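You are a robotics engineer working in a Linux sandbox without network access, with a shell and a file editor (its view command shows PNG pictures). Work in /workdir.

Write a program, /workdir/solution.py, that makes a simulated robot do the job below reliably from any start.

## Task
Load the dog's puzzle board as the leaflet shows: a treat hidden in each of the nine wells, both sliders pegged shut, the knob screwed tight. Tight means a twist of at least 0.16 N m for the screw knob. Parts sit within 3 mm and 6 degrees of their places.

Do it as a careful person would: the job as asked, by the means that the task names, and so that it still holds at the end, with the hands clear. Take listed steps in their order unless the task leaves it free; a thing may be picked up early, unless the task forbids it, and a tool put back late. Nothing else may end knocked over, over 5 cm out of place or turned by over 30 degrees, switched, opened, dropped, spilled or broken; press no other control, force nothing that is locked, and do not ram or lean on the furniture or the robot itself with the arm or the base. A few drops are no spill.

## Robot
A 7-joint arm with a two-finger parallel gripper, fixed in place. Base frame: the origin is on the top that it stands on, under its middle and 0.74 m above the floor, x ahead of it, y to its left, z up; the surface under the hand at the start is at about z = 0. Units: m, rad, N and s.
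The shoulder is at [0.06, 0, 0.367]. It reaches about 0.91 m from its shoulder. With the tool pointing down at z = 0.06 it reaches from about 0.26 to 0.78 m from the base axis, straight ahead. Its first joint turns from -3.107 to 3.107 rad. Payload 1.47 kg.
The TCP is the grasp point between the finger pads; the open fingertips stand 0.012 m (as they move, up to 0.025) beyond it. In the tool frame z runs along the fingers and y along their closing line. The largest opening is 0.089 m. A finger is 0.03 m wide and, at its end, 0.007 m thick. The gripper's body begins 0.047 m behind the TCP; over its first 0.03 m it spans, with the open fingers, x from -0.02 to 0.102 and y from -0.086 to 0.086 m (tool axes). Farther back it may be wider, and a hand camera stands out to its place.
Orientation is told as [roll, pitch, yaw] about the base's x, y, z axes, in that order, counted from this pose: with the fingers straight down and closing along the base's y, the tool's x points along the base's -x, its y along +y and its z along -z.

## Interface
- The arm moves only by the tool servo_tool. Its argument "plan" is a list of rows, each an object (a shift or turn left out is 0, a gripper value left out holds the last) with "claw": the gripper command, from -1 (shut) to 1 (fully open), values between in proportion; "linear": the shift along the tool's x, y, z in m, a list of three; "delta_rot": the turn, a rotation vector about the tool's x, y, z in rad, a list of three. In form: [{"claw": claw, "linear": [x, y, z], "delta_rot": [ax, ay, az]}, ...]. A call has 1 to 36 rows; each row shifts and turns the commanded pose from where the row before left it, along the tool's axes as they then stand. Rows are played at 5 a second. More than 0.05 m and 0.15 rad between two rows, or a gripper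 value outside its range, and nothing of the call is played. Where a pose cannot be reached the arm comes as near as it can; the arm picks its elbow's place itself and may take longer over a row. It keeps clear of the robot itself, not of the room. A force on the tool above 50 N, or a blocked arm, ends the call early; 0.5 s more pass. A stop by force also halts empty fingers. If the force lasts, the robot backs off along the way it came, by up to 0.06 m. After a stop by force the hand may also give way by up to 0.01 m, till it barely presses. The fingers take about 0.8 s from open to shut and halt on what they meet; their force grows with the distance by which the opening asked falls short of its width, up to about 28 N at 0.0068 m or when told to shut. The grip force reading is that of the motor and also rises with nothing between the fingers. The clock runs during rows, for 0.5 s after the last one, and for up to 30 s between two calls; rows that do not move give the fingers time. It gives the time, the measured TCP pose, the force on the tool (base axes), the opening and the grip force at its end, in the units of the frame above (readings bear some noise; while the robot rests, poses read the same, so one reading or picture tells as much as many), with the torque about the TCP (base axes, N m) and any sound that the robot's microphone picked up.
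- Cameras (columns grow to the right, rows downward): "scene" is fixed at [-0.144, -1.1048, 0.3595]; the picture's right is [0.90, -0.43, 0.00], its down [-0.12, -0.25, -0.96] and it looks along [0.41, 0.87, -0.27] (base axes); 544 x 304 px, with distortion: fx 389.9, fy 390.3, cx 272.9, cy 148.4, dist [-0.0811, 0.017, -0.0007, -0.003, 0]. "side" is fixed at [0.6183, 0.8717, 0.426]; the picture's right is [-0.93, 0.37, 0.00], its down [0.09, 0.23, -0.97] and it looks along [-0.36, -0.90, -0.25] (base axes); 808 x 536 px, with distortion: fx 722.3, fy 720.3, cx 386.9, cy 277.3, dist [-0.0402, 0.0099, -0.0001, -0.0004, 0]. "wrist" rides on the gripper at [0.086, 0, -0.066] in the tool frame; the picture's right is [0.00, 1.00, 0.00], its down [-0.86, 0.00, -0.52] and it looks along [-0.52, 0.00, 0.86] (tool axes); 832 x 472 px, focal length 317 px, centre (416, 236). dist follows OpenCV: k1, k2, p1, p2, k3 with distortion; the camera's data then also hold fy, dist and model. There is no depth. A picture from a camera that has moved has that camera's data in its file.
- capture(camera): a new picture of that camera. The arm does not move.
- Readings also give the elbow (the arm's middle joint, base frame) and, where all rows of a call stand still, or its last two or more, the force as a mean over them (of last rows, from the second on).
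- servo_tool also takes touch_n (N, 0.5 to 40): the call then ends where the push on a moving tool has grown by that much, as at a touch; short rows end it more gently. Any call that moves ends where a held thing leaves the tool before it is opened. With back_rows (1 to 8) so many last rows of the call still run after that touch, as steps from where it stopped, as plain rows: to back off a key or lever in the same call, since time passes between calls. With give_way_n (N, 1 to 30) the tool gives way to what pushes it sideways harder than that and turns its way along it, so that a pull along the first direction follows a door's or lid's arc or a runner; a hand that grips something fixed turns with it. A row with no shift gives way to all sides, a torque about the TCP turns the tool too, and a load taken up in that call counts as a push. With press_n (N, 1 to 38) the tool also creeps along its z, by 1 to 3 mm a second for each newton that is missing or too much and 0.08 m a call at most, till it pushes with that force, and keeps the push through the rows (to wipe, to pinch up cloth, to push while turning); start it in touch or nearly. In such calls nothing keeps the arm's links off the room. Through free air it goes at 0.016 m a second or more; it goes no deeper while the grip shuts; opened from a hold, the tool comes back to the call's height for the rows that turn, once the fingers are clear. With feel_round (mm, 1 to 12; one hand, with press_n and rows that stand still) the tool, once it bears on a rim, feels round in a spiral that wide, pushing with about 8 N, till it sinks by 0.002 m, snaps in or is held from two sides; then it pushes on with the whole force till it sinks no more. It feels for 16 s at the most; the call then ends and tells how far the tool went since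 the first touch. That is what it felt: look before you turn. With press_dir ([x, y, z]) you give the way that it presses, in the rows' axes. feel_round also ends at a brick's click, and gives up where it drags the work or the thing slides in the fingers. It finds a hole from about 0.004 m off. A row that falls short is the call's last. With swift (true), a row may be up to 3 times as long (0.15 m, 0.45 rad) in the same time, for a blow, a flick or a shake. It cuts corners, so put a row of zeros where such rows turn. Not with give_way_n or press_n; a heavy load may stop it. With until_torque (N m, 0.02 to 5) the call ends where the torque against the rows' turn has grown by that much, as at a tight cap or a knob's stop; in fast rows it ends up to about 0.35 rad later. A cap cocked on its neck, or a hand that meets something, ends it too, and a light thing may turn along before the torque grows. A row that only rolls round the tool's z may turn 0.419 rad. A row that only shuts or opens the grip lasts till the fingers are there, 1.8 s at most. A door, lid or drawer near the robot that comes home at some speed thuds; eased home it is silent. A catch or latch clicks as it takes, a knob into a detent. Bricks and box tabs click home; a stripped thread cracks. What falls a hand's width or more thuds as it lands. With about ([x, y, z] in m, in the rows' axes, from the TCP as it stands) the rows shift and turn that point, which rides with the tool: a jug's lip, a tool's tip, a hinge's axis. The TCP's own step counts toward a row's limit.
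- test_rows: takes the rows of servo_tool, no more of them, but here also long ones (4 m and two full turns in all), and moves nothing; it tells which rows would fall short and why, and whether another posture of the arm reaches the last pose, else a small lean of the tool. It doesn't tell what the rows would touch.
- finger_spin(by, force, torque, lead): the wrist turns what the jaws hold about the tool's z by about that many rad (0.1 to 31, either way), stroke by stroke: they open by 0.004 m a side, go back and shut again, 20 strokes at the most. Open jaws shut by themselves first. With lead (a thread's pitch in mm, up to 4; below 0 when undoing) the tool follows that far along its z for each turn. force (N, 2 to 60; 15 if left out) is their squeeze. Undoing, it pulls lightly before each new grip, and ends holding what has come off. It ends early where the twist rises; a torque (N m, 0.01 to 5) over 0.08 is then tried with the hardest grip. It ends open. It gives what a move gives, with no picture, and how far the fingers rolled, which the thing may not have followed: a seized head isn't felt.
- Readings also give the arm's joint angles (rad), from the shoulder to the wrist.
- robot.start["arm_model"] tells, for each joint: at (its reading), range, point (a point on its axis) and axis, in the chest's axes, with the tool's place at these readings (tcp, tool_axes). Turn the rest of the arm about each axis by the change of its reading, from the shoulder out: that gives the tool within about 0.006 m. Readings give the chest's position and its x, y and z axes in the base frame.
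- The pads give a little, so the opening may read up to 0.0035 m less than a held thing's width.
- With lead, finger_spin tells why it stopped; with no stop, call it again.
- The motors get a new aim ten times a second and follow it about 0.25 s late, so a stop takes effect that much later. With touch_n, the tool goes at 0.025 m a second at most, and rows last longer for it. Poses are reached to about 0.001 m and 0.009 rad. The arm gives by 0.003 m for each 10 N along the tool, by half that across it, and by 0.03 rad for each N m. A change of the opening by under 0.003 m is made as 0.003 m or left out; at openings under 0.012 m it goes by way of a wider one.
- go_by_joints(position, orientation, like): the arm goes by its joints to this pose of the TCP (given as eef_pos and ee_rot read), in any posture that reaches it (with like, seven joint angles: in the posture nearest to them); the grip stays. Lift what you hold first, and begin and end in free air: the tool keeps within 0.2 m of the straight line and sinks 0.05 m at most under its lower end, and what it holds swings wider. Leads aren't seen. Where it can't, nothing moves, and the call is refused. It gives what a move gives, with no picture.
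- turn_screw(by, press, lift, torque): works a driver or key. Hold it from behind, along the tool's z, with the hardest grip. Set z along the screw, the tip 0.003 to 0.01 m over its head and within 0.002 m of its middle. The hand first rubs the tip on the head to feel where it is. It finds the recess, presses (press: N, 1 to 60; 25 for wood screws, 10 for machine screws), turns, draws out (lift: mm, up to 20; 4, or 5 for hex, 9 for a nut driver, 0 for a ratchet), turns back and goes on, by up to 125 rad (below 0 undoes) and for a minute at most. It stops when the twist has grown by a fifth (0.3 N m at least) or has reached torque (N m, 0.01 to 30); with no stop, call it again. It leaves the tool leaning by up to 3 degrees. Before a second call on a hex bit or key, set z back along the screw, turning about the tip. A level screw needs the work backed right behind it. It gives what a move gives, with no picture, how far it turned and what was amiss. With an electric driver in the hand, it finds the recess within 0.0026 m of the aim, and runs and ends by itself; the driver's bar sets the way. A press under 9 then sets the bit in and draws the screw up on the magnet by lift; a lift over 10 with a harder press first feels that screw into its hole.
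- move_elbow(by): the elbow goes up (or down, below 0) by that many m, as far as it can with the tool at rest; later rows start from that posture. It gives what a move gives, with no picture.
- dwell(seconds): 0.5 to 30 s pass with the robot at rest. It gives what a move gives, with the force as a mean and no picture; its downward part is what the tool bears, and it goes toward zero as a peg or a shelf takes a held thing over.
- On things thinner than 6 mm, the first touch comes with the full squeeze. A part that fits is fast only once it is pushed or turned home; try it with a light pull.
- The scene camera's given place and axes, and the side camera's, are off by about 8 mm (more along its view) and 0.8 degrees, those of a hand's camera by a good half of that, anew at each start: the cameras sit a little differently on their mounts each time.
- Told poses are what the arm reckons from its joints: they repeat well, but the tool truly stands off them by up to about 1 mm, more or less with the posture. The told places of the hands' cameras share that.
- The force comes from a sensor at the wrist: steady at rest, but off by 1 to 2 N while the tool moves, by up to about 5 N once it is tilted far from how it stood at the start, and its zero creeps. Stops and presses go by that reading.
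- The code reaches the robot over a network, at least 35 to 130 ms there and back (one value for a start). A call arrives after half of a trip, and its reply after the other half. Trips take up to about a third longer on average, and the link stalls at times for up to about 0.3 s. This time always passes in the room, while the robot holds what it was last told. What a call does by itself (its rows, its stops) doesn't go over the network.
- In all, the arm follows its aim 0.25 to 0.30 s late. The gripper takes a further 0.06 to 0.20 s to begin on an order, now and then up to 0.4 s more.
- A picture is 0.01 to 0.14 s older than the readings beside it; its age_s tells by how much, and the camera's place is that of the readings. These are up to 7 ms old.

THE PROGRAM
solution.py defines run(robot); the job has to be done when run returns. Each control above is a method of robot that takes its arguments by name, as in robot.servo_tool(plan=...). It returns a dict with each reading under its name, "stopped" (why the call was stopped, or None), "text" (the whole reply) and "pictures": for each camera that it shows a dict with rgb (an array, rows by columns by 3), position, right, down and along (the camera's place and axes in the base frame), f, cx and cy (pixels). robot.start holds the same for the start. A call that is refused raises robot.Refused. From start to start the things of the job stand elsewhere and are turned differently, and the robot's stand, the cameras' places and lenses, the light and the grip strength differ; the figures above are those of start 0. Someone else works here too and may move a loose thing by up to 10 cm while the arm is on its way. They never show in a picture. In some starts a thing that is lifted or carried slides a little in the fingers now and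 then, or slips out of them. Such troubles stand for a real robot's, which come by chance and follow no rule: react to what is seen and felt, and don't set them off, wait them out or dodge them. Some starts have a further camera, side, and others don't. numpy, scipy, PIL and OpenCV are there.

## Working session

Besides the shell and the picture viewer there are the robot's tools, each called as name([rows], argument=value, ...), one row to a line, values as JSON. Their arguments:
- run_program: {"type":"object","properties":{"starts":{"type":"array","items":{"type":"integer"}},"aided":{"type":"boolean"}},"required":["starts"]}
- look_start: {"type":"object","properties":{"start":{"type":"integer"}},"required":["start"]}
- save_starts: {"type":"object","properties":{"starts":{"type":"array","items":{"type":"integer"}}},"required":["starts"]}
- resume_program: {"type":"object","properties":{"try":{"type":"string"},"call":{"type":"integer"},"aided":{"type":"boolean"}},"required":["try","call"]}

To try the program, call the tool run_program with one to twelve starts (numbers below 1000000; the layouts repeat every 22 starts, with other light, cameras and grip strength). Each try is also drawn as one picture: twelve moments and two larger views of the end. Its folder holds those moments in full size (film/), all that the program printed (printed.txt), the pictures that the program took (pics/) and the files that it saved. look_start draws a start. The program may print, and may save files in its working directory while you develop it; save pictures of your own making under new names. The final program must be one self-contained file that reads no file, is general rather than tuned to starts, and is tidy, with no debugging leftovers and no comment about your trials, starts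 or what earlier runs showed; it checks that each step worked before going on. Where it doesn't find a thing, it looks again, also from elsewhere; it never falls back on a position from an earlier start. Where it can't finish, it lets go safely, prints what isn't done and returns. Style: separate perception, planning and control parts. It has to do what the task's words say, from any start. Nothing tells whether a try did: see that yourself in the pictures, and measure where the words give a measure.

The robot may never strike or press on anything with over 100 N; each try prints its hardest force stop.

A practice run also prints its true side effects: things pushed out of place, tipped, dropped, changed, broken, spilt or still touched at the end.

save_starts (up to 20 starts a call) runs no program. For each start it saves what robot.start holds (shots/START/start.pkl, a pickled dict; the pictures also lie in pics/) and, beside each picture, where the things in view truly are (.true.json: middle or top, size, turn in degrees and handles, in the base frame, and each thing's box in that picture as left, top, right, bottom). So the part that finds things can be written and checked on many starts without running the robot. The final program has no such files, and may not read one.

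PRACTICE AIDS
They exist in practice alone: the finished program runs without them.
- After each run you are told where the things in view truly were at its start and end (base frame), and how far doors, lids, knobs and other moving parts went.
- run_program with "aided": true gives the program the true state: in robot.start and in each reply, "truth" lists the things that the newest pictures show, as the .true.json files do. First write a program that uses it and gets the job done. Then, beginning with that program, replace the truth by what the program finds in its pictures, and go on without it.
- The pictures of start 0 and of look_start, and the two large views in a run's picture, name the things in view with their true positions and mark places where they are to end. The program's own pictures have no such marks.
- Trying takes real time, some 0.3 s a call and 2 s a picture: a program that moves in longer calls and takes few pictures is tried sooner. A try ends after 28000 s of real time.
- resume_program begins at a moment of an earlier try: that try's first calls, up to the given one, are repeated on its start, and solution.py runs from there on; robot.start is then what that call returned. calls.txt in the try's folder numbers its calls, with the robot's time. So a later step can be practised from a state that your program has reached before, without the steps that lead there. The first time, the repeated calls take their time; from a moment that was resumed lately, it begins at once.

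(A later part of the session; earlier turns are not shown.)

run_program(starts=[2011,2013,2018,2031,2032,2033,2034,2035,2036,2037,2038,2039], aided=true)

```text
start 2011: the program ran to its end; ended at 847 s after 556 calls; force stops 0; side effects: none; picture: runs/045_start2011/film.png
truly, at the start (base frame, m): puzzle board middle [0.465, 0.128, 0.031], turned -135.0 degrees; liver treat middle [0.691, 0.408, 0.012], turned -171.0 degrees; liver treat middle [0.648, 0.392, 0.012], turned -154.0 degrees; liver treat middle [0.605, 0.376, 0.012], turned -160.0 degrees; liver treat middle [0.707, 0.365, 0.012], turned -166.0 degrees; liver treat middle [0.664, 0.349, 0.012], turned -149.0 degrees; liver treat middle [0.621, 0.333, 0.012], turned -155.0 degrees; liver treat middle [0.723, 0.321, 0.012], turned -161.0 degrees; liver treat middle [0.68, 0.305, 0.012], turned -167.0 degrees; liver treat middle [0.637, 0.289, 0.012], turned -150.0 degrees; cover cup middle [0.403, -0.113, 0.024], turned -46.0 degrees; cover cup middle [0.343, -0.155, 0.024], turned -33.0 degrees; cover cup middle [0.37, -0.275, 0.024], turned -23.0 degrees; bone block middle [0.338, -0.06, 0.013], turned -147.0 degrees; bone block middle [0.275, -0.115, 0.013], turned -152.0 degrees; slider lid middle [0.288, 0.019, 0.016], turned -141.0 degrees
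truly, at the end (base frame, m): puzzle board middle [0.464, 0.128, 0.031], turned -135.0 degrees; liver treat middle [0.467, 0.036, 0.029], turned 105.0 degrees; liver treat middle [0.384, 0.145, 0.018], turned 120.0 degrees; liver treat middle [0.487, 0.157, 0.026], turned -164.0 degrees; liver treat middle [0.511, 0.083, 0.029], turned 121.0 degrees; liver treat middle [0.447, 0.208, 0.018], turned 151.0 degrees; liver treat middle [0.397, 0.017, 0.016], turned -179.0 degrees; liver treat middle [0.557, 0.127, 0.029], turned -105.0 degrees; liver treat middle [0.436, 0.105, 0.026], turned -165.0 degrees; liver treat middle [0.575, 0.199, 0.016], turned -162.0 degrees; cover cup middle [0.511, 0.082, 0.05], turned -30.0 degrees; cover cup middle [0.466, 0.036, 0.05], turned 23.0 degrees; cover cup middle [0.557, 0.128, 0.05], turned 39.0 degrees; bone block middle [0.448, 0.208, 0.042], turned -135.0 degrees; bone block middle [0.384, 0.143, 0.042], turned -135.0 degrees; slider lid middle [0.575, 0.196, 0.043], turned 135.0 degrees
[556 p70] Done: the board is loaded.
real 1364 cpu 33

start 2013: the program ran to its end; ended at 1033 s after 675 calls; force stops 0; side effects: none; picture: runs/045_start2013/film.png
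truly, at the start (base frame, m): puzzle board middle [0.247, -0.174, 0.031], turned -90.0 degrees; liver treat middle [0.222, 0.185, 0.012], turned -113.0 degrees; liver treat middle [0.213, 0.14, 0.012], turned -96.0 degrees; liver treat middle [0.203, 0.095, 0.012], turned -102.0 degrees; liver treat middle [0.267, 0.175, 0.012], turned -108.0 degrees; liver treat middle [0.258, 0.13, 0.012], turned -91.0 degrees; liver treat middle [0.248, 0.085, 0.012], turned -97.0 degrees; liver treat middle [0.312, 0.166, 0.012], turned -103.0 degrees; liver treat middle [0.303, 0.121, 0.012], turned -109.0 degrees; liver treat middle [0.293, 0.076, 0.012], turned -92.0 degrees; cover cup middle [0.352, -0.376, 0.024], turned -7.0 degrees; cover cup middle [0.347, -0.472, 0.024], turned -10.0 degrees; cover cup middle [0.438, -0.512, 0.024], turned 29.0 degrees; bone block middle [0.286, -0.392, 0.013], turned -88.0 degrees; bone block middle [0.284, -0.5, 0.013], turned -95.0 degrees; slider lid middle [0.079, -0.32, 0.016], turned -123.0 degrees
truly, at the end (base frame, m): puzzle board middle [0.239, -0.174, 0.031], turned -91.0 degrees; liver treat middle [0.267, -0.301, 0.016], turned 89.0 degrees; liver treat middle [0.235, -0.211, 0.026], turned 133.0 degrees; liver treat middle [0.171, -0.218, 0.018], turned -153.0 degrees; liver treat middle [0.236, -0.138, 0.026], turned 134.0 degrees; liver treat middle [0.172, -0.128, 0.018], turned 137.0 degrees; liver treat middle [0.307, -0.113, 0.029], turned -137.0 degrees; liver treat middle [0.271, -0.049, 0.016], turned -104.0 degrees; liver treat middle [0.304, -0.24, 0.029], turned -121.0 degrees; liver treat middle [0.305, -0.177, 0.029], turned -122.0 degrees; cover cup middle [0.304, -0.24, 0.05], turned -18.0 degrees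; cover cup middle [0.306, -0.112, 0.05], turned 12.0 degrees; cover cup middle [0.305, -0.176, 0.05], turned 60.0 degrees; bone block middle [0.17, -0.218, 0.042], turned -91.0 degrees; bone block middle [0.172, -0.129, 0.042], turned -91.0 degrees; slider lid middle [0.268, -0.301, 0.043], turned 0.0 degrees
[68 p16] Setback: the treat lies otherwise than it seemed.
[108 p23] Setback: the fingers met something at the treat.
[130 p27] Setback: the treat lies otherwise than it seemed.
[439 p64] Setback: the knob didn't get tight.
[473 p65] Setback: the knob didn't get tight.
[540 p66] Setback: the knob didn't get tight.
[675 p90] Done: the board is loaded.
real 1605 cpu 48

start 2018: the program ran to its end; ended at 922 s after 596 calls; force stops 0; side effects: none; picture: runs/045_start2018/film.png
truly, at the start (base frame, m): puzzle board middle [0.241, -0.252, 0.031], turned -78.0 degrees; liver treat middle [0.178, 0.119, 0.012], turned -99.0 degrees; liver treat middle [0.18, 0.073, 0.012], turned -82.0 degrees; liver treat middle [0.182, 0.027, 0.012], turned -88.0 degrees; liver treat middle [0.224, 0.121, 0.012], turned -94.0 degrees; liver treat middle [0.226, 0.075, 0.012], turned -77.0 degrees; liver treat middle [0.228, 0.029, 0.012], turned -83.0 degrees; liver treat middle [0.27, 0.123, 0.012], turned -89.0 degrees; liver treat middle [0.272, 0.077, 0.012], turned -95.0 degrees; liver treat middle [0.274, 0.031, 0.012], turned -78.0 degrees; cover cup middle [0.35, -0.486, 0.024], turned -23.0 degrees; cover cup middle [0.423, -0.587, 0.024], turned -17.0 degrees; cover cup middle [0.346, -0.65, 0.024], turned -4.0 degrees; bone block middle [0.278, -0.493, 0.013], turned -92.0 degrees; bone block middle [0.278, -0.605, 0.013], turned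 -88.0 degrees; slider lid middle [0.19, -0.491, 0.016], turned -84.0 degrees
truly, at the end (base frame, m): puzzle board middle [0.241, -0.252, 0.031], turned -79.0 degrees; liver treat middle [0.306, -0.24, 0.029], turned -139.0 degrees; liver treat middle [0.165, -0.221, 0.018], turned -154.0 degrees; liver treat middle [0.318, -0.3, 0.029], turned -154.0 degrees; liver treat middle [0.244, -0.288, 0.026], turned -154.0 degrees; liver treat middle [0.293, -0.177, 0.029], turned -140.0 degrees; liver treat middle [0.245, -0.123, 0.016], turned -168.0 degrees; liver treat middle [0.23, -0.217, 0.026], turned -138.0 degrees; liver treat middle [0.295, -0.369, 0.016], turned -172.0 degrees; liver treat middle [0.183, -0.31, 0.018], turned -153.0 degrees; cover cup middle [0.294, -0.176, 0.05], turned 4.0 degrees; cover cup middle [0.306, -0.239, 0.05], turned -9.0 degrees; cover cup middle [0.318, -0.301, 0.05], turned -39.0 degrees; bone block middle [0.183, -0.309, 0.042], turned -78.0 degrees; bone block middle [0.165, -0.221, 0.042], turned -78.0 degrees; slider lid middle [0.247, -0.122, 0.043], turned 11.0 degrees
[62 p14] Setback: the treat wasn't seen where it had been.
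[596 p74] Done: the board is loaded.
real 1548 cpu 38

start 2031: the program ran to its end; ended at 926 s after 586 calls; force stops 0; side effects: none; picture: runs/045_start2031/film.png
truly, at the start (base frame, m): puzzle board middle [0.349, -0.311, 0.031], turned -4.0 degrees; liver treat middle [0.007, -0.45, 0.012], turned -25.0 degrees; liver treat middle [0.051, -0.46, 0.012], turned -8.0 degrees; liver treat middle [0.096, -0.471, 0.012], turned -14.0 degrees; liver treat middle [0.017, -0.405, 0.012], turned -20.0 degrees; liver treat middle [0.062, -0.416, 0.012], turned -3.0 degrees; liver treat middle [0.107, -0.427, 0.012], turned -9.0 degrees; liver treat middle [0.028, -0.36, 0.012], turned -15.0 degrees; liver treat middle [0.073, -0.371, 0.012], turned -21.0 degrees; liver treat middle [0.118, -0.382, 0.012], turned -4.0 degrees; cover cup middle [0.575, -0.1, 0.024], turned 83.0 degrees; cover cup middle [0.644, -0.063, 0.024], turned 104.0 degrees; cover cup middle [0.724, -0.117, 0.024], turned 121.0 degrees; bone block middle [0.605, -0.269, 0.013], turned 0.0 degrees; bone block middle [0.69, -0.282, 0.013], turned -7.0 degrees; slider lid middle [0.577, -0.449, 0.016], turned -6.0 degrees
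truly, at the end (base frame, m): puzzle board middle [0.349, -0.311, 0.031], turned -4.0 degrees; liver treat middle [0.389, -0.382, 0.018], turned 41.0 degrees; liver treat middle [0.3, -0.374, 0.018], turned 26.0 degrees; liver treat middle [0.384, -0.317, 0.026], turned 41.0 degrees; liver treat middle [0.313, -0.312, 0.026], turned 41.0 degrees; liver treat middle [0.226, -0.271, 0.016], turned 88.0 degrees; liver treat middle [0.476, -0.288, 0.016], turned 86.0 degrees; liver treat middle [0.29, -0.239, 0.029], turned 26.0 degrees; liver treat middle [0.418, -0.248, 0.029], turned 57.0 degrees; liver treat middle [0.353, -0.243, 0.029], turned 57.0 degrees; cover cup middle [0.354, -0.246, 0.05], turned 52.0 degrees; cover cup middle [0.418, -0.25, 0.05], turned 86.0 degrees; cover cup middle [0.289, -0.241, 0.05], turned 75.0 degrees; bone block middle [0.299, -0.375, 0.042], turned -4.0 degrees; bone block middle [0.39, -0.382, 0.042], turned -5.0 degrees; slider lid middle [0.477, -0.288, 0.043], turned -95.0 degrees
[38 p9] Setback: the treat lies otherwise than it seemed.
[586 p75] Done: the board is loaded.
real 1522 cpu 33

start 2032: the program ran to its end; ended at 1033 s after 705 calls; force stops 0; side effects: none; picture: runs/045_start2032/film.png
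truly, at the start (base frame, m): puzzle board middle [0.238, -0.169, 0.031], turned -89.0 degrees; liver treat middle [0.169, 0.223, 0.012], turned -107.0 degrees; liver treat middle [0.164, 0.177, 0.012], turned -90.0 degrees; liver treat middle [0.159, 0.131, 0.012], turned -96.0 degrees; liver treat middle [0.215, 0.218, 0.012], turned -102.0 degrees; liver treat middle [0.21, 0.172, 0.012], turned -85.0 degrees; liver treat middle [0.205, 0.126, 0.012], turned -91.0 degrees; liver treat middle [0.26, 0.213, 0.012], turned -97.0 degrees; liver treat middle [0.255, 0.167, 0.012], turned -103.0 degrees; liver treat middle [0.251, 0.122, 0.012], turned -86.0 degrees; cover cup middle [0.431, -0.38, 0.024], turned 2.0 degrees; cover cup middle [0.433, -0.448, 0.024], turned -34.0 degrees; cover cup middle [0.397, -0.55, 0.024], turned 17.0 degrees; bone block middle [0.276, -0.409, 0.013], turned -103.0 degrees; bone block middle [0.27, -0.513, 0.013], turned -98.0 degrees; slider lid middle [0.093, -0.377, 0.016], turned -57.0 degrees
truly, at the end (base frame, m): puzzle board middle [0.234, -0.169, 0.031], turned -90.0 degrees; liver treat middle [0.229, -0.133, 0.026], turned 135.0 degrees; liver treat middle [0.167, -0.215, 0.018], turned 120.0 degrees; liver treat middle [0.165, -0.124, 0.018], turned -135.0 degrees; liver treat middle [0.263, -0.043, 0.016], turned 166.0 degrees; liver treat middle [0.23, -0.206, 0.026], turned 135.0 degrees; liver treat middle [0.265, -0.293, 0.016], turned 179.0 degrees; cover cup middle [0.3, -0.168, 0.05], turned 16.0 degrees; cover cup middle [0.301, -0.232, 0.05], turned 179.0 degrees; cover cup middle [0.3, -0.104, 0.05], turned -7.0 degrees; bone block middle [0.166, -0.125, 0.042], turned -90.0 degrees; bone block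 middle [0.167, -0.214, 0.042], turned -90.0 degrees; slider lid middle [0.266, -0.295, 0.043], turned 0.0 degrees; locking peg middle [0.232, -0.295, 0.036], turned 87.0 degrees; slider lid middle [0.264, -0.043, 0.043], turned 1.0 degrees; locking peg middle [0.23, -0.043, 0.036], turned 37.0 degrees
[98 p18] Setback: the treat lies otherwise than it seemed.
[101 p19] Setback: the treat lies otherwise than it seemed.
[416 p56] Setback: the knob didn't get tight.
[479 p57] Setback: the knob didn't get tight.
[575 p65] Setback: the cup slipped out of the fingers.
[628 p76] Setback: the cup slipped out of the fingers.
[705 p91] Done: the board is loaded.
real 1674 cpu 43

start 2033: the program ran to its end; ended at 861 s after 566 calls; force stops 0; side effects: none; picture: runs/045_start2033/film.png
truly, at the start (base frame, m): puzzle board middle [0.465, 0.128, 0.031], turned -135.0 degrees; liver treat middle [0.691, 0.408, 0.012], turned -171.0 degrees; liver treat middle [0.648, 0.392, 0.012], turned -154.0 degrees; liver treat middle [0.605, 0.376, 0.012], turned -160.0 degrees; liver treat middle [0.707, 0.365, 0.012], turned -166.0 degrees; liver treat middle [0.664, 0.349, 0.012], turned -149.0 degrees; liver treat middle [0.621, 0.333, 0.012], turned -155.0 degrees; liver treat middle [0.723, 0.321, 0.012], turned -161.0 degrees; liver treat middle [0.68, 0.305, 0.012], turned -167.0 degrees; liver treat middle [0.637, 0.289, 0.012], turned -150.0 degrees; cover cup middle [0.403, -0.113, 0.024], turned -46.0 degrees; cover cup middle [0.343, -0.155, 0.024], turned -33.0 degrees; cover cup middle [0.37, -0.275, 0.024], turned -23.0 degrees; bone block middle [0.338, -0.06, 0.013], turned -147.0 degrees; bone block middle [0.275, -0.115, 0.013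], turned -152.0 degrees; slider lid middle [0.288, 0.019, 0.016], turned -141.0 degrees
truly, at the end (base frame, m): puzzle board middle [0.465, 0.128, 0.031], turned -135.0 degrees; liver treat middle [0.467, 0.036, 0.029], turned 106.0 degrees; liver treat middle [0.385, 0.144, 0.018], turned 120.0 degrees; liver treat middle [0.487, 0.157, 0.026], turned -165.0 degrees; liver treat middle [0.512, 0.081, 0.029], turned 120.0 degrees; liver treat middle [0.448, 0.208, 0.018], turned 151.0 degrees; liver treat middle [0.397, 0.018, 0.016], turned -133.0 degrees; liver treat middle [0.557, 0.126, 0.029], turned -105.0 degrees; liver treat middle [0.436, 0.105, 0.026], turned -166.0 degrees; liver treat middle [0.574, 0.196, 0.016], turned -135.0 degrees; cover cup middle [0.512, 0.081, 0.05], turned -32.0 degrees; cover cup middle [0.467, 0.035, 0.05], turned 21.0 degrees; cover cup middle [0.557, 0.127, 0.05], turned 37.0 degrees; bone block middle [0.448, 0.207, 0.042], turned -135.0 degrees; bone block middle [0.385, 0.143, 0.042], turned -134.0 degrees; slider lid middle [0.575, 0.195, 0.043], turned 135.0 degrees
[566 p76] Done: the board is loaded.
real 1439 cpu 34

start 2034: the program ran to its end; ended at 927 s after 579 calls; force stops 0; side effects: none; picture: runs/045_start2034/film.png
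truly, at the start (base frame, m): puzzle board middle [0.293, -0.042, 0.031], turned -83.0 degrees; liver treat middle [0.161, 0.311, 0.012], turned -120.0 degrees; liver treat middle [0.146, 0.267, 0.012], turned -103.0 degrees; liver treat middle [0.131, 0.224, 0.012], turned -109.0 degrees; liver treat middle [0.204, 0.296, 0.012], turned -115.0 degrees; liver treat middle [0.189, 0.252, 0.012], turned -98.0 degrees; liver treat middle [0.174, 0.209, 0.012], turned -104.0 degrees; liver treat middle [0.248, 0.281, 0.012], turned -110.0 degrees; liver treat middle [0.233, 0.237, 0.012], turned -116.0 degrees; liver treat middle [0.218, 0.194, 0.012], turned -99.0 degrees; cover cup middle [0.349, -0.282, 0.024], turned -16.0 degrees; cover cup middle [0.489, -0.295, 0.024], turned -24.0 degrees; cover cup middle [0.472, -0.441, 0.024], turned -6.0 degrees; bone block middle [0.276, -0.309, 0.013], turned -102.0 degrees; bone block middle [0.268, -0.417, 0.013], turned -86.0 degrees; slider lid middle [0.094, -0.177, 0.016], turned -79.0 degrees
truly, at the end (base frame, m): puzzle board middle [0.292, -0.042, 0.031], turned -83.0 degrees; liver treat middle [0.292, -0.079, 0.026], turned 158.0 degrees; liver treat middle [0.338, -0.162, 0.016], turned 100.0 degrees; liver treat middle [0.365, -0.098, 0.029], turned 156.0 degrees; liver treat middle [0.284, -0.008, 0.026], turned 173.0 degrees; liver treat middle [0.357, -0.034, 0.029], turned 157.0 degrees; liver treat middle [0.348, 0.029, 0.029], turned -157.0 degrees; liver treat middle [0.307, 0.084, 0.016], turned -159.0 degrees; liver treat middle [0.219, -0.007, 0.018], turned 175.0 degrees; liver treat middle [0.23, -0.096, 0.018], turned 157.0 degrees; cover cup middle [0.349, 0.03, 0.05], turned 35.0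 degrees; cover cup middle [0.365, -0.097, 0.05], turned 0.0 degrees; cover cup middle [0.357, -0.034, 0.05], turned 29.0 degrees; bone block middle [0.218, -0.006, 0.042], turned -83.0 degrees; bone block middle [0.23, -0.095, 0.042], turned -83.0 degrees; slider lid middle [0.339, -0.163, 0.043], turned 7.0 degrees
[138 p24] Setback: the fingers met something at the treat.
[579 p71] Done: the board is loaded.
real 1457 cpu 38

start 2035: the program ran to its end; ended at 981 s after 609 calls; force stops 0; side effects: none; picture: runs/045_start2035/film.png
truly, at the start (base frame, m): puzzle board middle [0.247, -0.174, 0.031], turned -90.0 degrees; liver treat middle [0.222, 0.185, 0.012], turned -113.0 degrees; liver treat middle [0.213, 0.14, 0.012], turned -96.0 degrees; liver treat middle [0.203, 0.095, 0.012], turned -102.0 degrees; liver treat middle [0.267, 0.175, 0.012], turned -108.0 degrees; liver treat middle [0.258, 0.13, 0.012], turned -91.0 degrees; liver treat middle [0.248, 0.085, 0.012], turned -97.0 degrees; liver treat middle [0.312, 0.166, 0.012], turned -103.0 degrees; liver treat middle [0.303, 0.121, 0.012], turned -109.0 degrees; liver treat middle [0.293, 0.076, 0.012], turned -92.0 degrees; cover cup middle [0.352, -0.376, 0.024], turned -7.0 degrees; cover cup middle [0.347, -0.472, 0.024], turned -10.0 degrees; cover cup middle [0.438, -0.512, 0.024], turned 29.0 degrees; bone block middle [0.286, -0.392, 0.013], turned -88.0 degrees; bone block middle [0.284, -0.5, 0.013], turned -95.0 degrees; slider lid middle [0.079, -0.32, 0.016], turned -123.0 degrees
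truly, at the end (base frame, m): puzzle board middle [0.246, -0.173, 0.031], turned -91.0 degrees; liver treat middle [0.272, -0.299, 0.016], turned 89.0 degrees; liver treat middle [0.312, -0.175, 0.029], turned 148.0 degrees; liver treat middle [0.313, -0.11, 0.029], turned -135.0 degrees; liver treat middle [0.243, -0.136, 0.026], turned 148.0 degrees; liver treat middle [0.18, -0.216, 0.018], turned -151.0 degrees; liver treat middle [0.179, -0.126, 0.018], turned -136.0 degrees; liver treat middle [0.28, -0.047, 0.016], turned -107.0 degrees; liver treat middle [0.311, -0.238, 0.029], turned -120.0 degrees; liver treat middle [0.242, -0.209, 0.026], turned -137.0 degrees; cover cup middle [0.312, -0.237, 0.05], turned 10.0 degrees; cover cup middle [0.312, -0.174, 0.05], turned 10.0 degrees; cover cup middle [0.313, -0.109, 0.05], turned 67.0 degrees; bone block middle [0.178, -0.217, 0.042], turned -91.0 degrees; bone block middle [0.179, -0.127, 0.042], turned -92.0 degrees; slider lid middle [0.276, -0.299, 0.043], turned -1.0 degrees
[55 p12] Setback: the treat lies otherwise than it seemed.
[395 p55] Setback: the knob didn't get tight.
[609 p72] Done: the board is loaded.
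real 1587 cpu 39

start 2036: the program ran to its end; ended at 844 s after 553 calls; force stops 0; side effects: none; picture: runs/045_start2036/film.png
truly, at the start (base frame, m): puzzle board middle [0.252, -0.25, 0.031], turned -103.0 degrees; liver treat middle [0.183, 0.093, 0.012], turned -89.0 degrees; liver treat middle [0.193, 0.048, 0.012], turned -72.0 degrees; liver treat middle [0.203, 0.003, 0.012], turned -78.0 degrees; liver treat middle [0.228, 0.103, 0.012], turned -84.0 degrees; liver treat middle [0.238, 0.058, 0.012], turned -67.0 degrees; liver treat middle [0.248, 0.013, 0.012], turned -73.0 degrees; liver treat middle [0.273, 0.113, 0.012], turned -79.0 degrees; liver treat middle [0.283, 0.068, 0.012], turned -85.0 degrees; liver treat middle [0.293, 0.023, 0.012], turned -68.0 degrees; cover cup middle [0.39, -0.476, 0.024], turned 3.0 degrees; cover cup middle [0.376, -0.568, 0.024], turned 1.0 degrees; cover cup middle [0.402, -0.673, 0.024], turned -7.0 degrees; bone block middle [0.282, -0.48, 0.013], turned -86.0 degrees; bone block middle [0.286, -0.603, 0.013], turned -92.0 degrees; slider lid middle [0.193, -0.498, 0.016], turned -81.0 degrees
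truly, at the end (base frame, m): puzzle board middle [0.252, -0.249, 0.031], turned -103.0 degrees; liver treat middle [0.301, -0.327, 0.029], turned -135.0 degrees; liver treat middle [0.332, -0.202, 0.029], turned -118.0 degrees; liver treat middle [0.316, -0.263, 0.029], turned -132.0 degrees; liver treat middle [0.176, -0.278, 0.018], turned -162.0 degrees; liver treat middle [0.31, -0.133, 0.016], turned -115.0 degrees; liver treat middle [0.257, -0.213, 0.026], turned -133.0 degrees; liver treat middle [0.197, -0.191, 0.018], turned -147.0 degrees; liver treat middle [0.254, -0.379, 0.016], turned 166.0 degrees; liver treat middle [0.241, -0.284, 0.026], turned -149.0 degrees; cover cup middle [0.331, -0.202, 0.05], turned 11.0 degrees; cover cup middle [0.316, -0.264, 0.05], turned 24.0 degrees; cover cup middle [0.302, -0.327, 0.05], turned 71.0 degrees; bone block middle [0.197, -0.19, 0.042], turned -103.0 degrees; bone block middle [0.176, -0.277, 0.042], turned -103.0 degrees; slider lid middle [0.255, -0.38, 0.043], turned -13.0 degrees
[553 p69] Done: the board is loaded.
real 1356 cpu 32

start 2037: the program ran to its end; ended at 947 s after 614 calls; force stops 0; side effects: none; picture: runs/045_start2037/film.png
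truly, at the start (base frame, m): puzzle board middle [0.27, -0.076, 0.031], turned -84.0 degrees; liver treat middle [0.208, 0.321, 0.012], turned -132.0 degrees; liver treat middle [0.184, 0.282, 0.012], turned -115.0 degrees; liver treat middle [0.161, 0.243, 0.012], turned -121.0 degrees; liver treat middle [0.248, 0.297, 0.012], turned -127.0 degrees; liver treat middle [0.224, 0.258, 0.012], turned -110.0 degrees; liver treat middle [0.2, 0.219, 0.012], turned -116.0 degrees; liver treat middle [0.287, 0.273, 0.012], turned -122.0 degrees; liver treat middle [0.263, 0.234, 0.012], turned -128.0 degrees; liver treat middle [0.239, 0.195, 0.012], turned -111.0 degrees; cover cup middle [0.353, -0.293, 0.024], turned -14.0 degrees; cover cup middle [0.422, -0.298, 0.024], turned -6.0 degrees; cover cup middle [0.375, -0.467, 0.024], turned 19.0 degrees; bone block middle [0.268, -0.307, 0.013], turned -90.0 degrees; bone block middle [0.277, -0.407, 0.013], turned -104.0 degrees; slider lid middle [0.162, -0.288, 0.016], turned -86.0 degrees
truly, at the end (base frame, m): puzzle board middle [0.271, -0.075, 0.031], turned -85.0 degrees; liver treat middle [0.343, -0.134, 0.029], turned 154.0 degrees; liver treat middle [0.332, -0.006, 0.029], turned -175.0 degrees; liver treat middle [0.264, -0.04, 0.026], turned 169.0 degrees; liver treat middle [0.337, -0.071, 0.029], turned 169.0 degrees; liver treat middle [0.208, -0.126, 0.018], turned 140.0 degrees; liver treat middle [0.2, -0.037, 0.018], turned 170.0 degrees; liver treat middle [0.312, -0.201, 0.016], turned 96.0 degrees; liver treat middle [0.291, 0.052, 0.016], turned -174.0 degrees; liver treat middle [0.27, -0.112, 0.026], turned 156.0 degrees; cover cup middle [0.337, -0.07, 0.05], turned 13.0 degrees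; cover cup middle [0.342, -0.133, 0.05], turned 16.0 degrees; cover cup middle [0.331, -0.006, 0.05], turned 79.0 degrees; bone block middle [0.207, -0.126, 0.042], turned -85.0 degrees; bone block middle [0.2, -0.036, 0.042], turned -85.0 degrees; slider lid middle [0.313, -0.198, 0.043], turned 5.0 degrees
[43 p9] Setback: the fingers met something at the treat.
[109 p19] Setback: the treat lies otherwise than it seemed.
[614 p73] Done: the board is loaded.
real 1548 cpu 39

start 2038: the program ran to its end; ended at 887 s after 571 calls; force stops 0; side effects: none; picture: runs/045_start2038/film.png
truly, at the start (base frame, m): puzzle board middle [0.381, -0.283, 0.031], turned -2.0 degrees; liver treat middle [0.068, -0.443, 0.012], turned 21.0 degrees; liver treat middle [0.106, -0.418, 0.012], turned 38.0 degrees; liver treat middle [0.145, -0.394, 0.012], turned 32.0 degrees; liver treat middle [0.043, -0.404, 0.012], turned 26.0 degrees; liver treat middle [0.082, -0.379, 0.012], turned 43.0 degrees; liver treat middle [0.121, -0.355, 0.012], turned 37.0 degrees; liver treat middle [0.019, -0.365, 0.012], turned 31.0 degrees; liver treat middle [0.057, -0.34, 0.012], turned 25.0 degrees; liver treat middle [0.096, -0.316, 0.012], turned 42.0 degrees; cover cup middle [0.555, -0.124, 0.024], turned 99.0 degrees; cover cup middle [0.634, -0.195, 0.024], turned 104.0 degrees; cover cup middle [0.735, -0.106, 0.024], turned 83.0 degrees; bone block middle [0.61, -0.263, 0.013], turned 11.0 degrees; bone block middle [0.711, -0.266, 0.013], turned 7.0 degrees; slider lid middle [0.594, -0.355, 0.016], turned 22.0 degrees
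truly, at the end (base frame, m): puzzle board middle [0.381, -0.283, 0.031], turned -2.0 degrees; liver treat middle [0.345, -0.286, 0.026], turned 43.0 degrees; liver treat middle [0.417, -0.288, 0.026], turned 58.0 degrees; liver treat middle [0.257, -0.248, 0.016], turned 87.0 degrees; liver treat middle [0.507, -0.257, 0.016], turned 88.0 degrees; liver treat middle [0.447, -0.219, 0.029], turned 58.0 degrees; liver treat middle [0.334, -0.349, 0.018], turned 43.0 degrees; liver treat middle [0.384, -0.216, 0.029], turned 59.0 degrees; liver treat middle [0.424, -0.352, 0.018], turned 44.0 degrees; liver treat middle [0.32, -0.215, 0.029], turned 29.0 degrees; cover cup middle [0.383, -0.217, 0.05], turned 78.0 degrees; cover cup middle [0.448, -0.218, 0.05], turned 96.0 degrees; cover cup middle [0.319, -0.214, 0.05], turned 42.0 degrees; bone block middle [0.335, -0.349, 0.042], turned -2.0 degrees; bone block middle [0.424, -0.353, 0.042], turned -2.0 degrees; slider lid middle [0.257, -0.246, 0.043], turned -2.0 degrees
[36 p9] Setback: the treat lies otherwise than it seemed.
[571 p73] Done: the board is loaded.
real 1352 cpu 33

start 2039: the program ran to its end; ended at 875 s after 568 calls; force stops 0; side effects: none; picture: runs/045_start2039/film.png
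truly, at the start (base frame, m): puzzle board middle [0.318, -0.148, 0.031], turned -95.0 degrees; liver treat middle [0.171, 0.173, 0.012], turned -71.0 degrees; liver treat middle [0.193, 0.133, 0.012], turned -54.0 degrees; liver treat middle [0.216, 0.093, 0.012], turned -60.0 degrees; liver treat middle [0.211, 0.195, 0.012], turned -66.0 degrees; liver treat middle [0.233, 0.155, 0.012], turned -49.0 degrees; liver treat middle [0.256, 0.115, 0.012], turned -55.0 degrees; liver treat middle [0.251, 0.218, 0.012], turned -61.0 degrees; liver treat middle [0.273, 0.178, 0.012], turned -67.0 degrees; liver treat middle [0.296, 0.138, 0.012], turned -50.0 degrees; cover cup middle [0.439, -0.362, 0.024], turned -1.0 degrees; cover cup middle [0.355, -0.363, 0.024], turned -29.0 degrees; cover cup middle [0.425, -0.5, 0.024], turned 34.0 degrees; bone block middle [0.278, -0.381, 0.013], turned -98.0 degrees; bone block middle [0.284, -0.496, 0.013], turned -115.0 degrees; slider lid middle [0.107, -0.335, 0.016], turned -84.0 degrees
truly, at the end (base frame, m): puzzle board middle [0.317, -0.146, 0.031], turned -95.0 degrees; liver treat middle [0.377, -0.217, 0.029], turned -140.0 degrees; liver treat middle [0.388, -0.089, 0.029], turned -140.0 degrees; liver treat middle [0.252, -0.095, 0.018], turned -110.0 degrees; liver treat middle [0.383, -0.152, 0.029], turned -141.0 degrees; liver treat middle [0.31, -0.182, 0.026], turned -125.0 degrees; liver treat middle [0.246, -0.186, 0.018], turned -139.0 degrees; liver treat middle [0.316, -0.11, 0.026], turned -110.0 degrees; liver treat middle [0.335, -0.276, 0.016], turned 175.0 degrees; liver treat middle [0.358, -0.024, 0.016], turned -97.0 degrees; cover cup middle [0.382, -0.152, 0.05], turned 24.0 degrees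; cover cup middle [0.377, -0.216, 0.05], turned -3.0 degrees; cover cup middle [0.388, -0.088, 0.05], turned 60.0 degrees; bone block middle [0.245, -0.185, 0.042], turned -96.0 degrees; bone block middle [0.253, -0.095, 0.042], turned -96.0 degrees; slider lid middle [0.36, -0.024, 0.043], turned -5.0 degrees
[138 p24] Setback: the treat lies otherwise than it seemed.
[568 p70] Done: the board is loaded.
real 1409 cpu 35
```

```bash
cd /workdir && rm -rf /tmp/src_045 && cp -r src /tmp/src_045 && for s in 2013 2034 2037; do echo == $s; grep -n -B3 "fingers met" runs/045_start$s/trace.txt | cut -c1-420 | tail -5; done
```

```text
== 2013
134-106 servo_tool {'plan': 6, 'touch_n': 6} -> clock: 144.2 | eef_pos: [0.2978, 0.0757, 0.0424] | ee_rot: [-0.004, -0.295, 3.115] | contact_force: [0.1, -0.2, 1.3] | wrist_torque: [0.01, 0.0, 0.0] | opening: 0.0295 | grip_force: 0.0 | joint angles: [0.326, 0.29, -0.035, 2.745, 0.272, 0.4, 0.052] | stopped in row 5: the force on the tool changed by as much as was asked; the commanded pose now lies on the row's line, 
135-107 servo_tool {'plan': 1, 'claw': -0.33} -> clock: 145.0 | eef_pos: [0.2973, 0.0753, 0.0426] | ee_rot: [0.005, -0.298, 3.112] | contact_force: [0.1, -0.3, 0.7] | mean force: [-0.03, -0.16, 0.92] | wrist_torque: [0.0, 0.01, 0.0] | opening: 0.0295 | grip_force: 0.1 | joint angles: [0.337, 0.29, -0.044, 2.744, 0.258, 0.407, 0.068]
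136-108 servo_tool {'plan': 4} -> clock: 146.4 | eef_pos: [0.2962, 0.0748, 0.0876] | ee_rot: [0.0, -0.302, 3.114] | contact_force: [0.3, 0.1, 0.3] | wrist_torque: [-0.02, 0.03, 0.0] | opening: 0.0295 | grip_force: 0.0 | joint angles: [0.353, 0.089, -0.087, 2.777, 0.173, 0.572, 0.133]
137:### [108 p23] Setback: the fingers met something at the treat.
== 2034
175-136 servo_tool {'plan': 7, 'touch_n': 6} -> clock: 185.8 | eef_pos: [0.1888, 0.2549, 0.046] | ee_rot: [-0.002, -0.15, -1.665] | contact_force: [0.6, -0.2, 0.5] | wrist_torque: [0.04, 0.12, -0.01] | opening: 0.03 | grip_force: 0.0 | joint angles: [1.182, 0.283, -0.066, 2.752, -0.129, 0.25, -0.23] | stopped in row 5: the force on the tool changed by as much as was asked; the commanded pose now lies on the row's lin
176-137 servo_tool {'plan': 1, 'claw': -0.33} -> clock: 186.6 | eef_pos: [0.1888, 0.2549, 0.0461] | ee_rot: [-0.002, -0.15, -1.667] | contact_force: [0.8, 0.1, 0.4] | mean force: [0.74, -0.09, 0.44] | wrist_torque: [0.02, 0.14, -0.01] | opening: 0.03 | grip_force: 0.0 | joint angles: [1.182, 0.283, -0.066, 2.752, -0.131, 0.25, -0.23]
177-138 servo_tool {'plan': 4} -> clock: 188.0 | eef_pos: [0.1887, 0.2542, 0.0908] | ee_rot: [-0.002, -0.15, -1.667] | contact_force: [0.7, 0.0, -0.4] | wrist_torque: [0.0, 0.1, -0.02] | opening: 0.03 | grip_force: 0.1 | joint angles: [1.169, 0.086, -0.051, 2.78, -0.115, 0.419, -0.248]
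178:### [138 p24] Setback: the fingers met something at the treat.
== 2037
46-41 servo_tool {'plan': 7, 'touch_n': 6} -> clock: 53.1 | eef_pos: [0.1857, 0.2834, 0.0471] | ee_rot: [0.0, -0.143, -2.012] | contact_force: [-0.6, 0.1, 0.0] | wrist_torque: [-0.02, -0.1, 0.01] | opening: 0.0296 | grip_force: 0.1 | joint angles: [1.101, 0.318, 0.04, 2.67, -0.037, 0.297, 0.047] | stopped in row 4: the force on the tool changed by as much as was asked; the commanded pose now lies on the row's line, a
47-42 servo_tool {'plan': 1, 'claw': -0.33} -> clock: 53.9 | eef_pos: [0.1858, 0.2835, 0.0471] | ee_rot: [0.0, -0.143, -2.012] | contact_force: [-0.8, -0.1, 0.9] | mean force: [-0.64, 0.1, 0.2] | wrist_torque: [-0.02, -0.12, 0.02] | opening: 0.0296 | grip_force: 0.1 | joint angles: [1.101, 0.318, 0.042, 2.67, -0.037, 0.297, 0.045]
48-43 servo_tool {'plan': 4} -> clock: 55.3 | eef_pos: [0.1854, 0.2835, 0.092] | ee_rot: [-0.002, -0.143, -2.012] | contact_force: [-0.8, 0.2, -0.2] | wrist_torque: [-0.02, -0.12, 0.01] | opening: 0.0296 | grip_force: 0.0 | joint angles: [1.084, 0.138, 0.065, 2.695, -0.012, 0.45, 0.03]
49:### [43 p9] Setback: the fingers met something at the treat.
```

```bash
cd /workdir && grep -A60 "tighten" runs/045_start2013/log.txt | grep -v "seat\|held" | cut -c1-230 | head -48
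```

```text
[362 p63] tighten
[365 p64]   aim [ 0.246 -0.175 -0.   ] -89.95 swivel 0.77 [-0.527, -0.141, -0.288, 3.011, -0.155, 0.272, -0.667]
[373 p64]   stroke [ 1.195 -0.012 -0.005] [ 1.395  0.888 -0.305] 1.574 [3.5 4.5 0.6] [-0.02, -0.04, -0.03] [-0.286, 0.037, -0.435, 2.995, 0.131, 0.12, 0.723] None
[378 p64]   stroke [-0.305  0.288  0.195] [ 0.295  1.588 -0.005] 0.824 [0.5 1.6 0.9] [-0.07, 0.03, -0.03] [-0.365, 0.03, -0.37, 3.007, 0.082, 0.103, 0.007] stopped in row 18: the force on the tool changed b
[383 p64]   stroke [0.995 0.288 0.695] [1.395 0.688 0.295] 1.574 [2.4 4.5 3.9] [0.02, 0.05, -0.03] [-0.293, 0.031, -0.429, 2.998, 0.134, 0.117, 0.717] None
[388 p64]   stroke [ 0.095  0.088 -0.405] [ 0.295  0.888 -0.505] 1.567 [2.6 3.5 0.5] [0.01, -0.03, 0.0] [-0.279, 0.035, -0.44, 3.0, 0.143, 0.112, 0.705] None
[393 p64]   stroke [ 0.095 -0.212  0.195] [ 0.195 -0.012 -0.205] 1.576 [-1.  -0.4  2. ] [-0.05, 0.02, 0.03] [-0.284, 0.035, -0.428, 3.004, 0.192, 0.101, 0.672] None
[400 p64]   stroke [-0.205 -0.212 -0.005] [ 0.395  0.288 -0.505] 1.572 [0.2 0.7 0.6] [-0.04, -0.01, 0.02] [-0.274, 0.037, -0.452, 3.0, 0.113, 0.11, 0.731] None
[405 p64]   stroke [-0.005 -0.212  0.295] [-0.005  0.088 -0.005] 1.566 [ 1.2 -0.8  0.7] [-0.01, -0.04, 0.02] [-0.297, 0.033, -0.426, 3.002, 0.147, 0.108, 0.7] None
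[410 p64]   stroke [-0.105 -0.312 -0.105] [-0.005 -0.212 -0.505] 1.567 [-2.3  1.4 10.2] [0.04, 0.23, 0.01] [-0.284, 0.037, -0.435, 3.005, 0.154, 0.098, 0.7] None
[415 p64]   stroke [-0.305  0.188 -0.105] [ 0.195  0.488 -0.405] 1.571 [0.4 0.8 2. ] [0.0, 0.01, 0.0] [-0.291, 0.035, -0.433, 3.0, 0.122, 0.112, 0.724] None
[420 p64]   stroke [-0.405 -0.112  0.195] [ 0.095  0.288 -0.105] 1.566 [0.8 4.5 6.2] [-0.02, 0.11, 0.03] [-0.293, 0.035, -0.429, 3.002, 0.143, 0.112, 0.703] None
[427 p64]   stroke [-0.405 -0.012  0.195] [-0.205  0.088  0.095] 0.706 [-0.2  0.4  3.9] [0.01, 0.02, -0.02] [-0.374, 0.03, -0.36, 3.002, 0.108, 0.112, -0.136] stopped in row 15: the force on the tool changed b
[432 p64]   stroke [ 0.395 -0.012 -0.005] [ 0.295 -0.212 -0.305] 1.568 [0.5 0.4 0.8] [0.0, 0.01, 0.03] [-0.269, 0.035, -0.454, 3.004, 0.141, 0.105, 0.712] None
[437 p64]   stroke [-0.705  0.188  0.095] [-0.405  0.688 -0.005] 0.686 [-1.7  0.5  4.2] [0.02, 0.03, -0.02] [-0.375, 0.03, -0.361, 3.004, 0.094, 0.112, -0.143] stopped in row 15: the force on the tool changed b
[439 p64] Setback: the knob didn't get tight.
[440 p64] tighten
[443 p65]   aim [ 0.244 -0.175 -0.   ] -90.14 swivel 0.76 [-0.576, -0.141, -0.229, 3.019, -0.124, 0.26, -0.684]
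[450 p65]   stroke [0.061 0.152 0.448] [-0.439  1.252 -0.052] 1.567 [-0.4  5.   6.3] [0.06, -0.01, -0.02] [-0.382, 0.028, -0.351, 3.007, 0.136, 0.113, 0.709] None
[457 p65]   stroke [ 0.361 -0.748  0.048] [ 0.161 -1.648 -0.252] 1.026 [ 1.2 -0.4  1. ] [0.0, -0.03, -0.02] [-0.384, 0.033, -0.358, 3.004, 0.108, 0.105, 0.182] stopped in row 22: the force on the tool changed b
[464 p65]   stroke [-0.239 -0.348 -0.652] [-1.739  0.252 -0.952] 1.469 [0.4 1.1 0.2] [-0.05, -0.06, -0.03] [-0.321, 0.033, -0.424, 3.007, 0.084, 0.11, 0.641] stopped in row 30: the force on the tool changed b
[471 p65]   stroke [-0.839  0.352  0.848] [-1.739 -0.648  0.548] 1.532 [-0.8  1.   2.8] [-0.01, -0.06, -0.04] [-0.33, 0.024, -0.428, 3.009, 0.049, 0.113, 0.73] stopped in row 30: the force on the tool changed b
[473 p65] Setback: the knob didn't get tight.
[474 p65] tighten
[478 p66]   aim [ 0.24  -0.175 -0.   ] -90.84 swivel 0.77 [-0.59, -0.141, -0.22, 3.018, -0.119, 0.264, -0.693]
[485 p66]   stroke [ 0.203  0.158 -0.544] [ 0.503  0.858 -1.144] 1.568 [-1.6  4.4  3.5] [-0.02, 0.03, 0.0] [-0.4, 0.028, -0.344, 3.014, 0.119, 0.105, 0.726] None
[491 p66]   stroke [-0.397 -0.442 -0.044] [ 0.503  0.458 -0.044] 1.569 [ 2.8 -0.1  0.4] [-0.07, -0.06, -0.02] [-0.408, 0.021, -0.346, 3.016, 0.079, 0.106, 0.745] None
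[496 p66]   stroke [-0.097 -0.442  0.556] [ 0.203 -0.142  0.156] 1.564 [-1.3  0.7  5.5] [-0.01, 0.07, 0.0] [-0.401, 0.019, -0.354, 3.016, 0.082, 0.106, 0.742] None
[501 p66]   stroke [ 0.203 -0.342 -0.544] [ 0.403 -0.342 -0.844] 1.569 [ 1.  -0.1  0.6] [-0.01, -0.09, 0.02] [-0.34, 0.028, -0.403, 3.014, 0.122, 0.099, 0.721] None
[508 p66]   stroke [ 0.003 -0.042 -0.244] [ 0.403  0.358 -0.544] 1.568 [0.8 0.2 0.1] [0.0, -0.02, 0.01] [-0.339, 0.024, -0.41, 3.016, 0.099, 0.101, 0.735] None
[515 p66]   stroke [-0.797  0.058 -0.444] [-0.297  0.758 -0.744] 1.569 [2.7 3.3 0.6] [0.06, -0.04, -0.03] [-0.337, 0.024, -0.414, 3.016, 0.093, 0.108, 0.742] None
[520 p66]   stroke [-0.497 -0.242 -0.144] [-0.397 -0.242 -0.144] 0.267 [0.1 1.1 1.5] [-0.02, -0.04, -0.02] [-0.438, 0.019, -0.319, 3.021, 0.091, 0.098, -0.565] stopped in row 7: the force on the tool changed by
[527 p66]   stroke [ 0.303 -0.242  0.856] [-0.197 -0.742  0.356] 1.574 [-1.6  0.6  4.2] [-0.05, 0.04, 0.0] [-0.353, 0.017, -0.414, 3.019, 0.054, 0.101, 0.77] None
[533 p66]   stroke [ 0.703 -0.142  0.156] [ 0.703 -0.342  0.056] 0.183 [ 1.7 -2.1 -1.5] [-0.11, -0.06, 0.0] [-0.435, 0.021, -0.323, 3.019, 0.079, 0.098, -0.635] stopped in row 6: the force on the tool changed by
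[538 p66]   stroke [-0.097 -0.042  0.056] [-0.097 -0.542 -0.144] 1.051 [ 0.  -0.9  0.1] [-0.08, 0.01, -0.05] [-0.377, 0.023, -0.374, 3.018, 0.112, 0.103, 0.204] stopped in row 21: the force on the tool changed b
[540 p66] Setback: the knob didn't get tight.
[541 p66] tighten
[544 p67]   aim [ 0.238 -0.175 -0.   ] -91.11 swivel 0.76 [-0.539, -0.15, -0.298, 3.028, -0.162, 0.265, -0.66]
[553 p67]   stroke [-0.116  0.405  0.181] [-0.216  0.605  0.181] 0.079 [-1.9  0.6  5.2] [0.02, 0.01, -0.24] [-0.464, 0.014, -0.297, 3.025, 0.11, 0.101, -0.777] stopped in row 3: the torque grew by the amount as
[558 p67]   stroke [0.284 0.205 0.381] [0.184 0.305 0.381] 0.013 [-0.7 -0.3  0.2] [-0.04, 0.01, -0.02] [-0.468, 0.014, -0.291, 3.023, 0.117, 0.103, -0.841] stopped in row 4: the torque grew by the amount as
[560 p67] fill ('block', -0.045)
[564 p68]   take [ 0.282 -0.5    0.   ] off 2.0 0 swivel/lean 1.04 -0.3 [-0.899, 0.757, -0.188, 1.709, -0.15, 0.866, -0.84]
[567 p68]   gripped 0.0607 28.0 [ 0.263  0.691 -0.363]
[571 p69]   aim [ 0.238 -0.176  0.   ] -91.21 swivel 0.83 [-0.634, -0.141, -0.117, 3.068, -0.466, 0.485, -0.288]
[574 p69]   down [-0.24  -0.492  6.364] True [0.3 1.  0.4]
[575 p69]   down [ 0.16  -0.292 -0.336] False [0.1 0.7 3. ]
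[578 p70] fill ('block', 0.045)
[581 p71]   take [ 0.286 -0.39  -0.   ] off 2.2 0 swivel/lean -0.5 -0.15 [-0.789, 0.504, -0.278, 2.162, 0.346, 0.654, 0.208]
```

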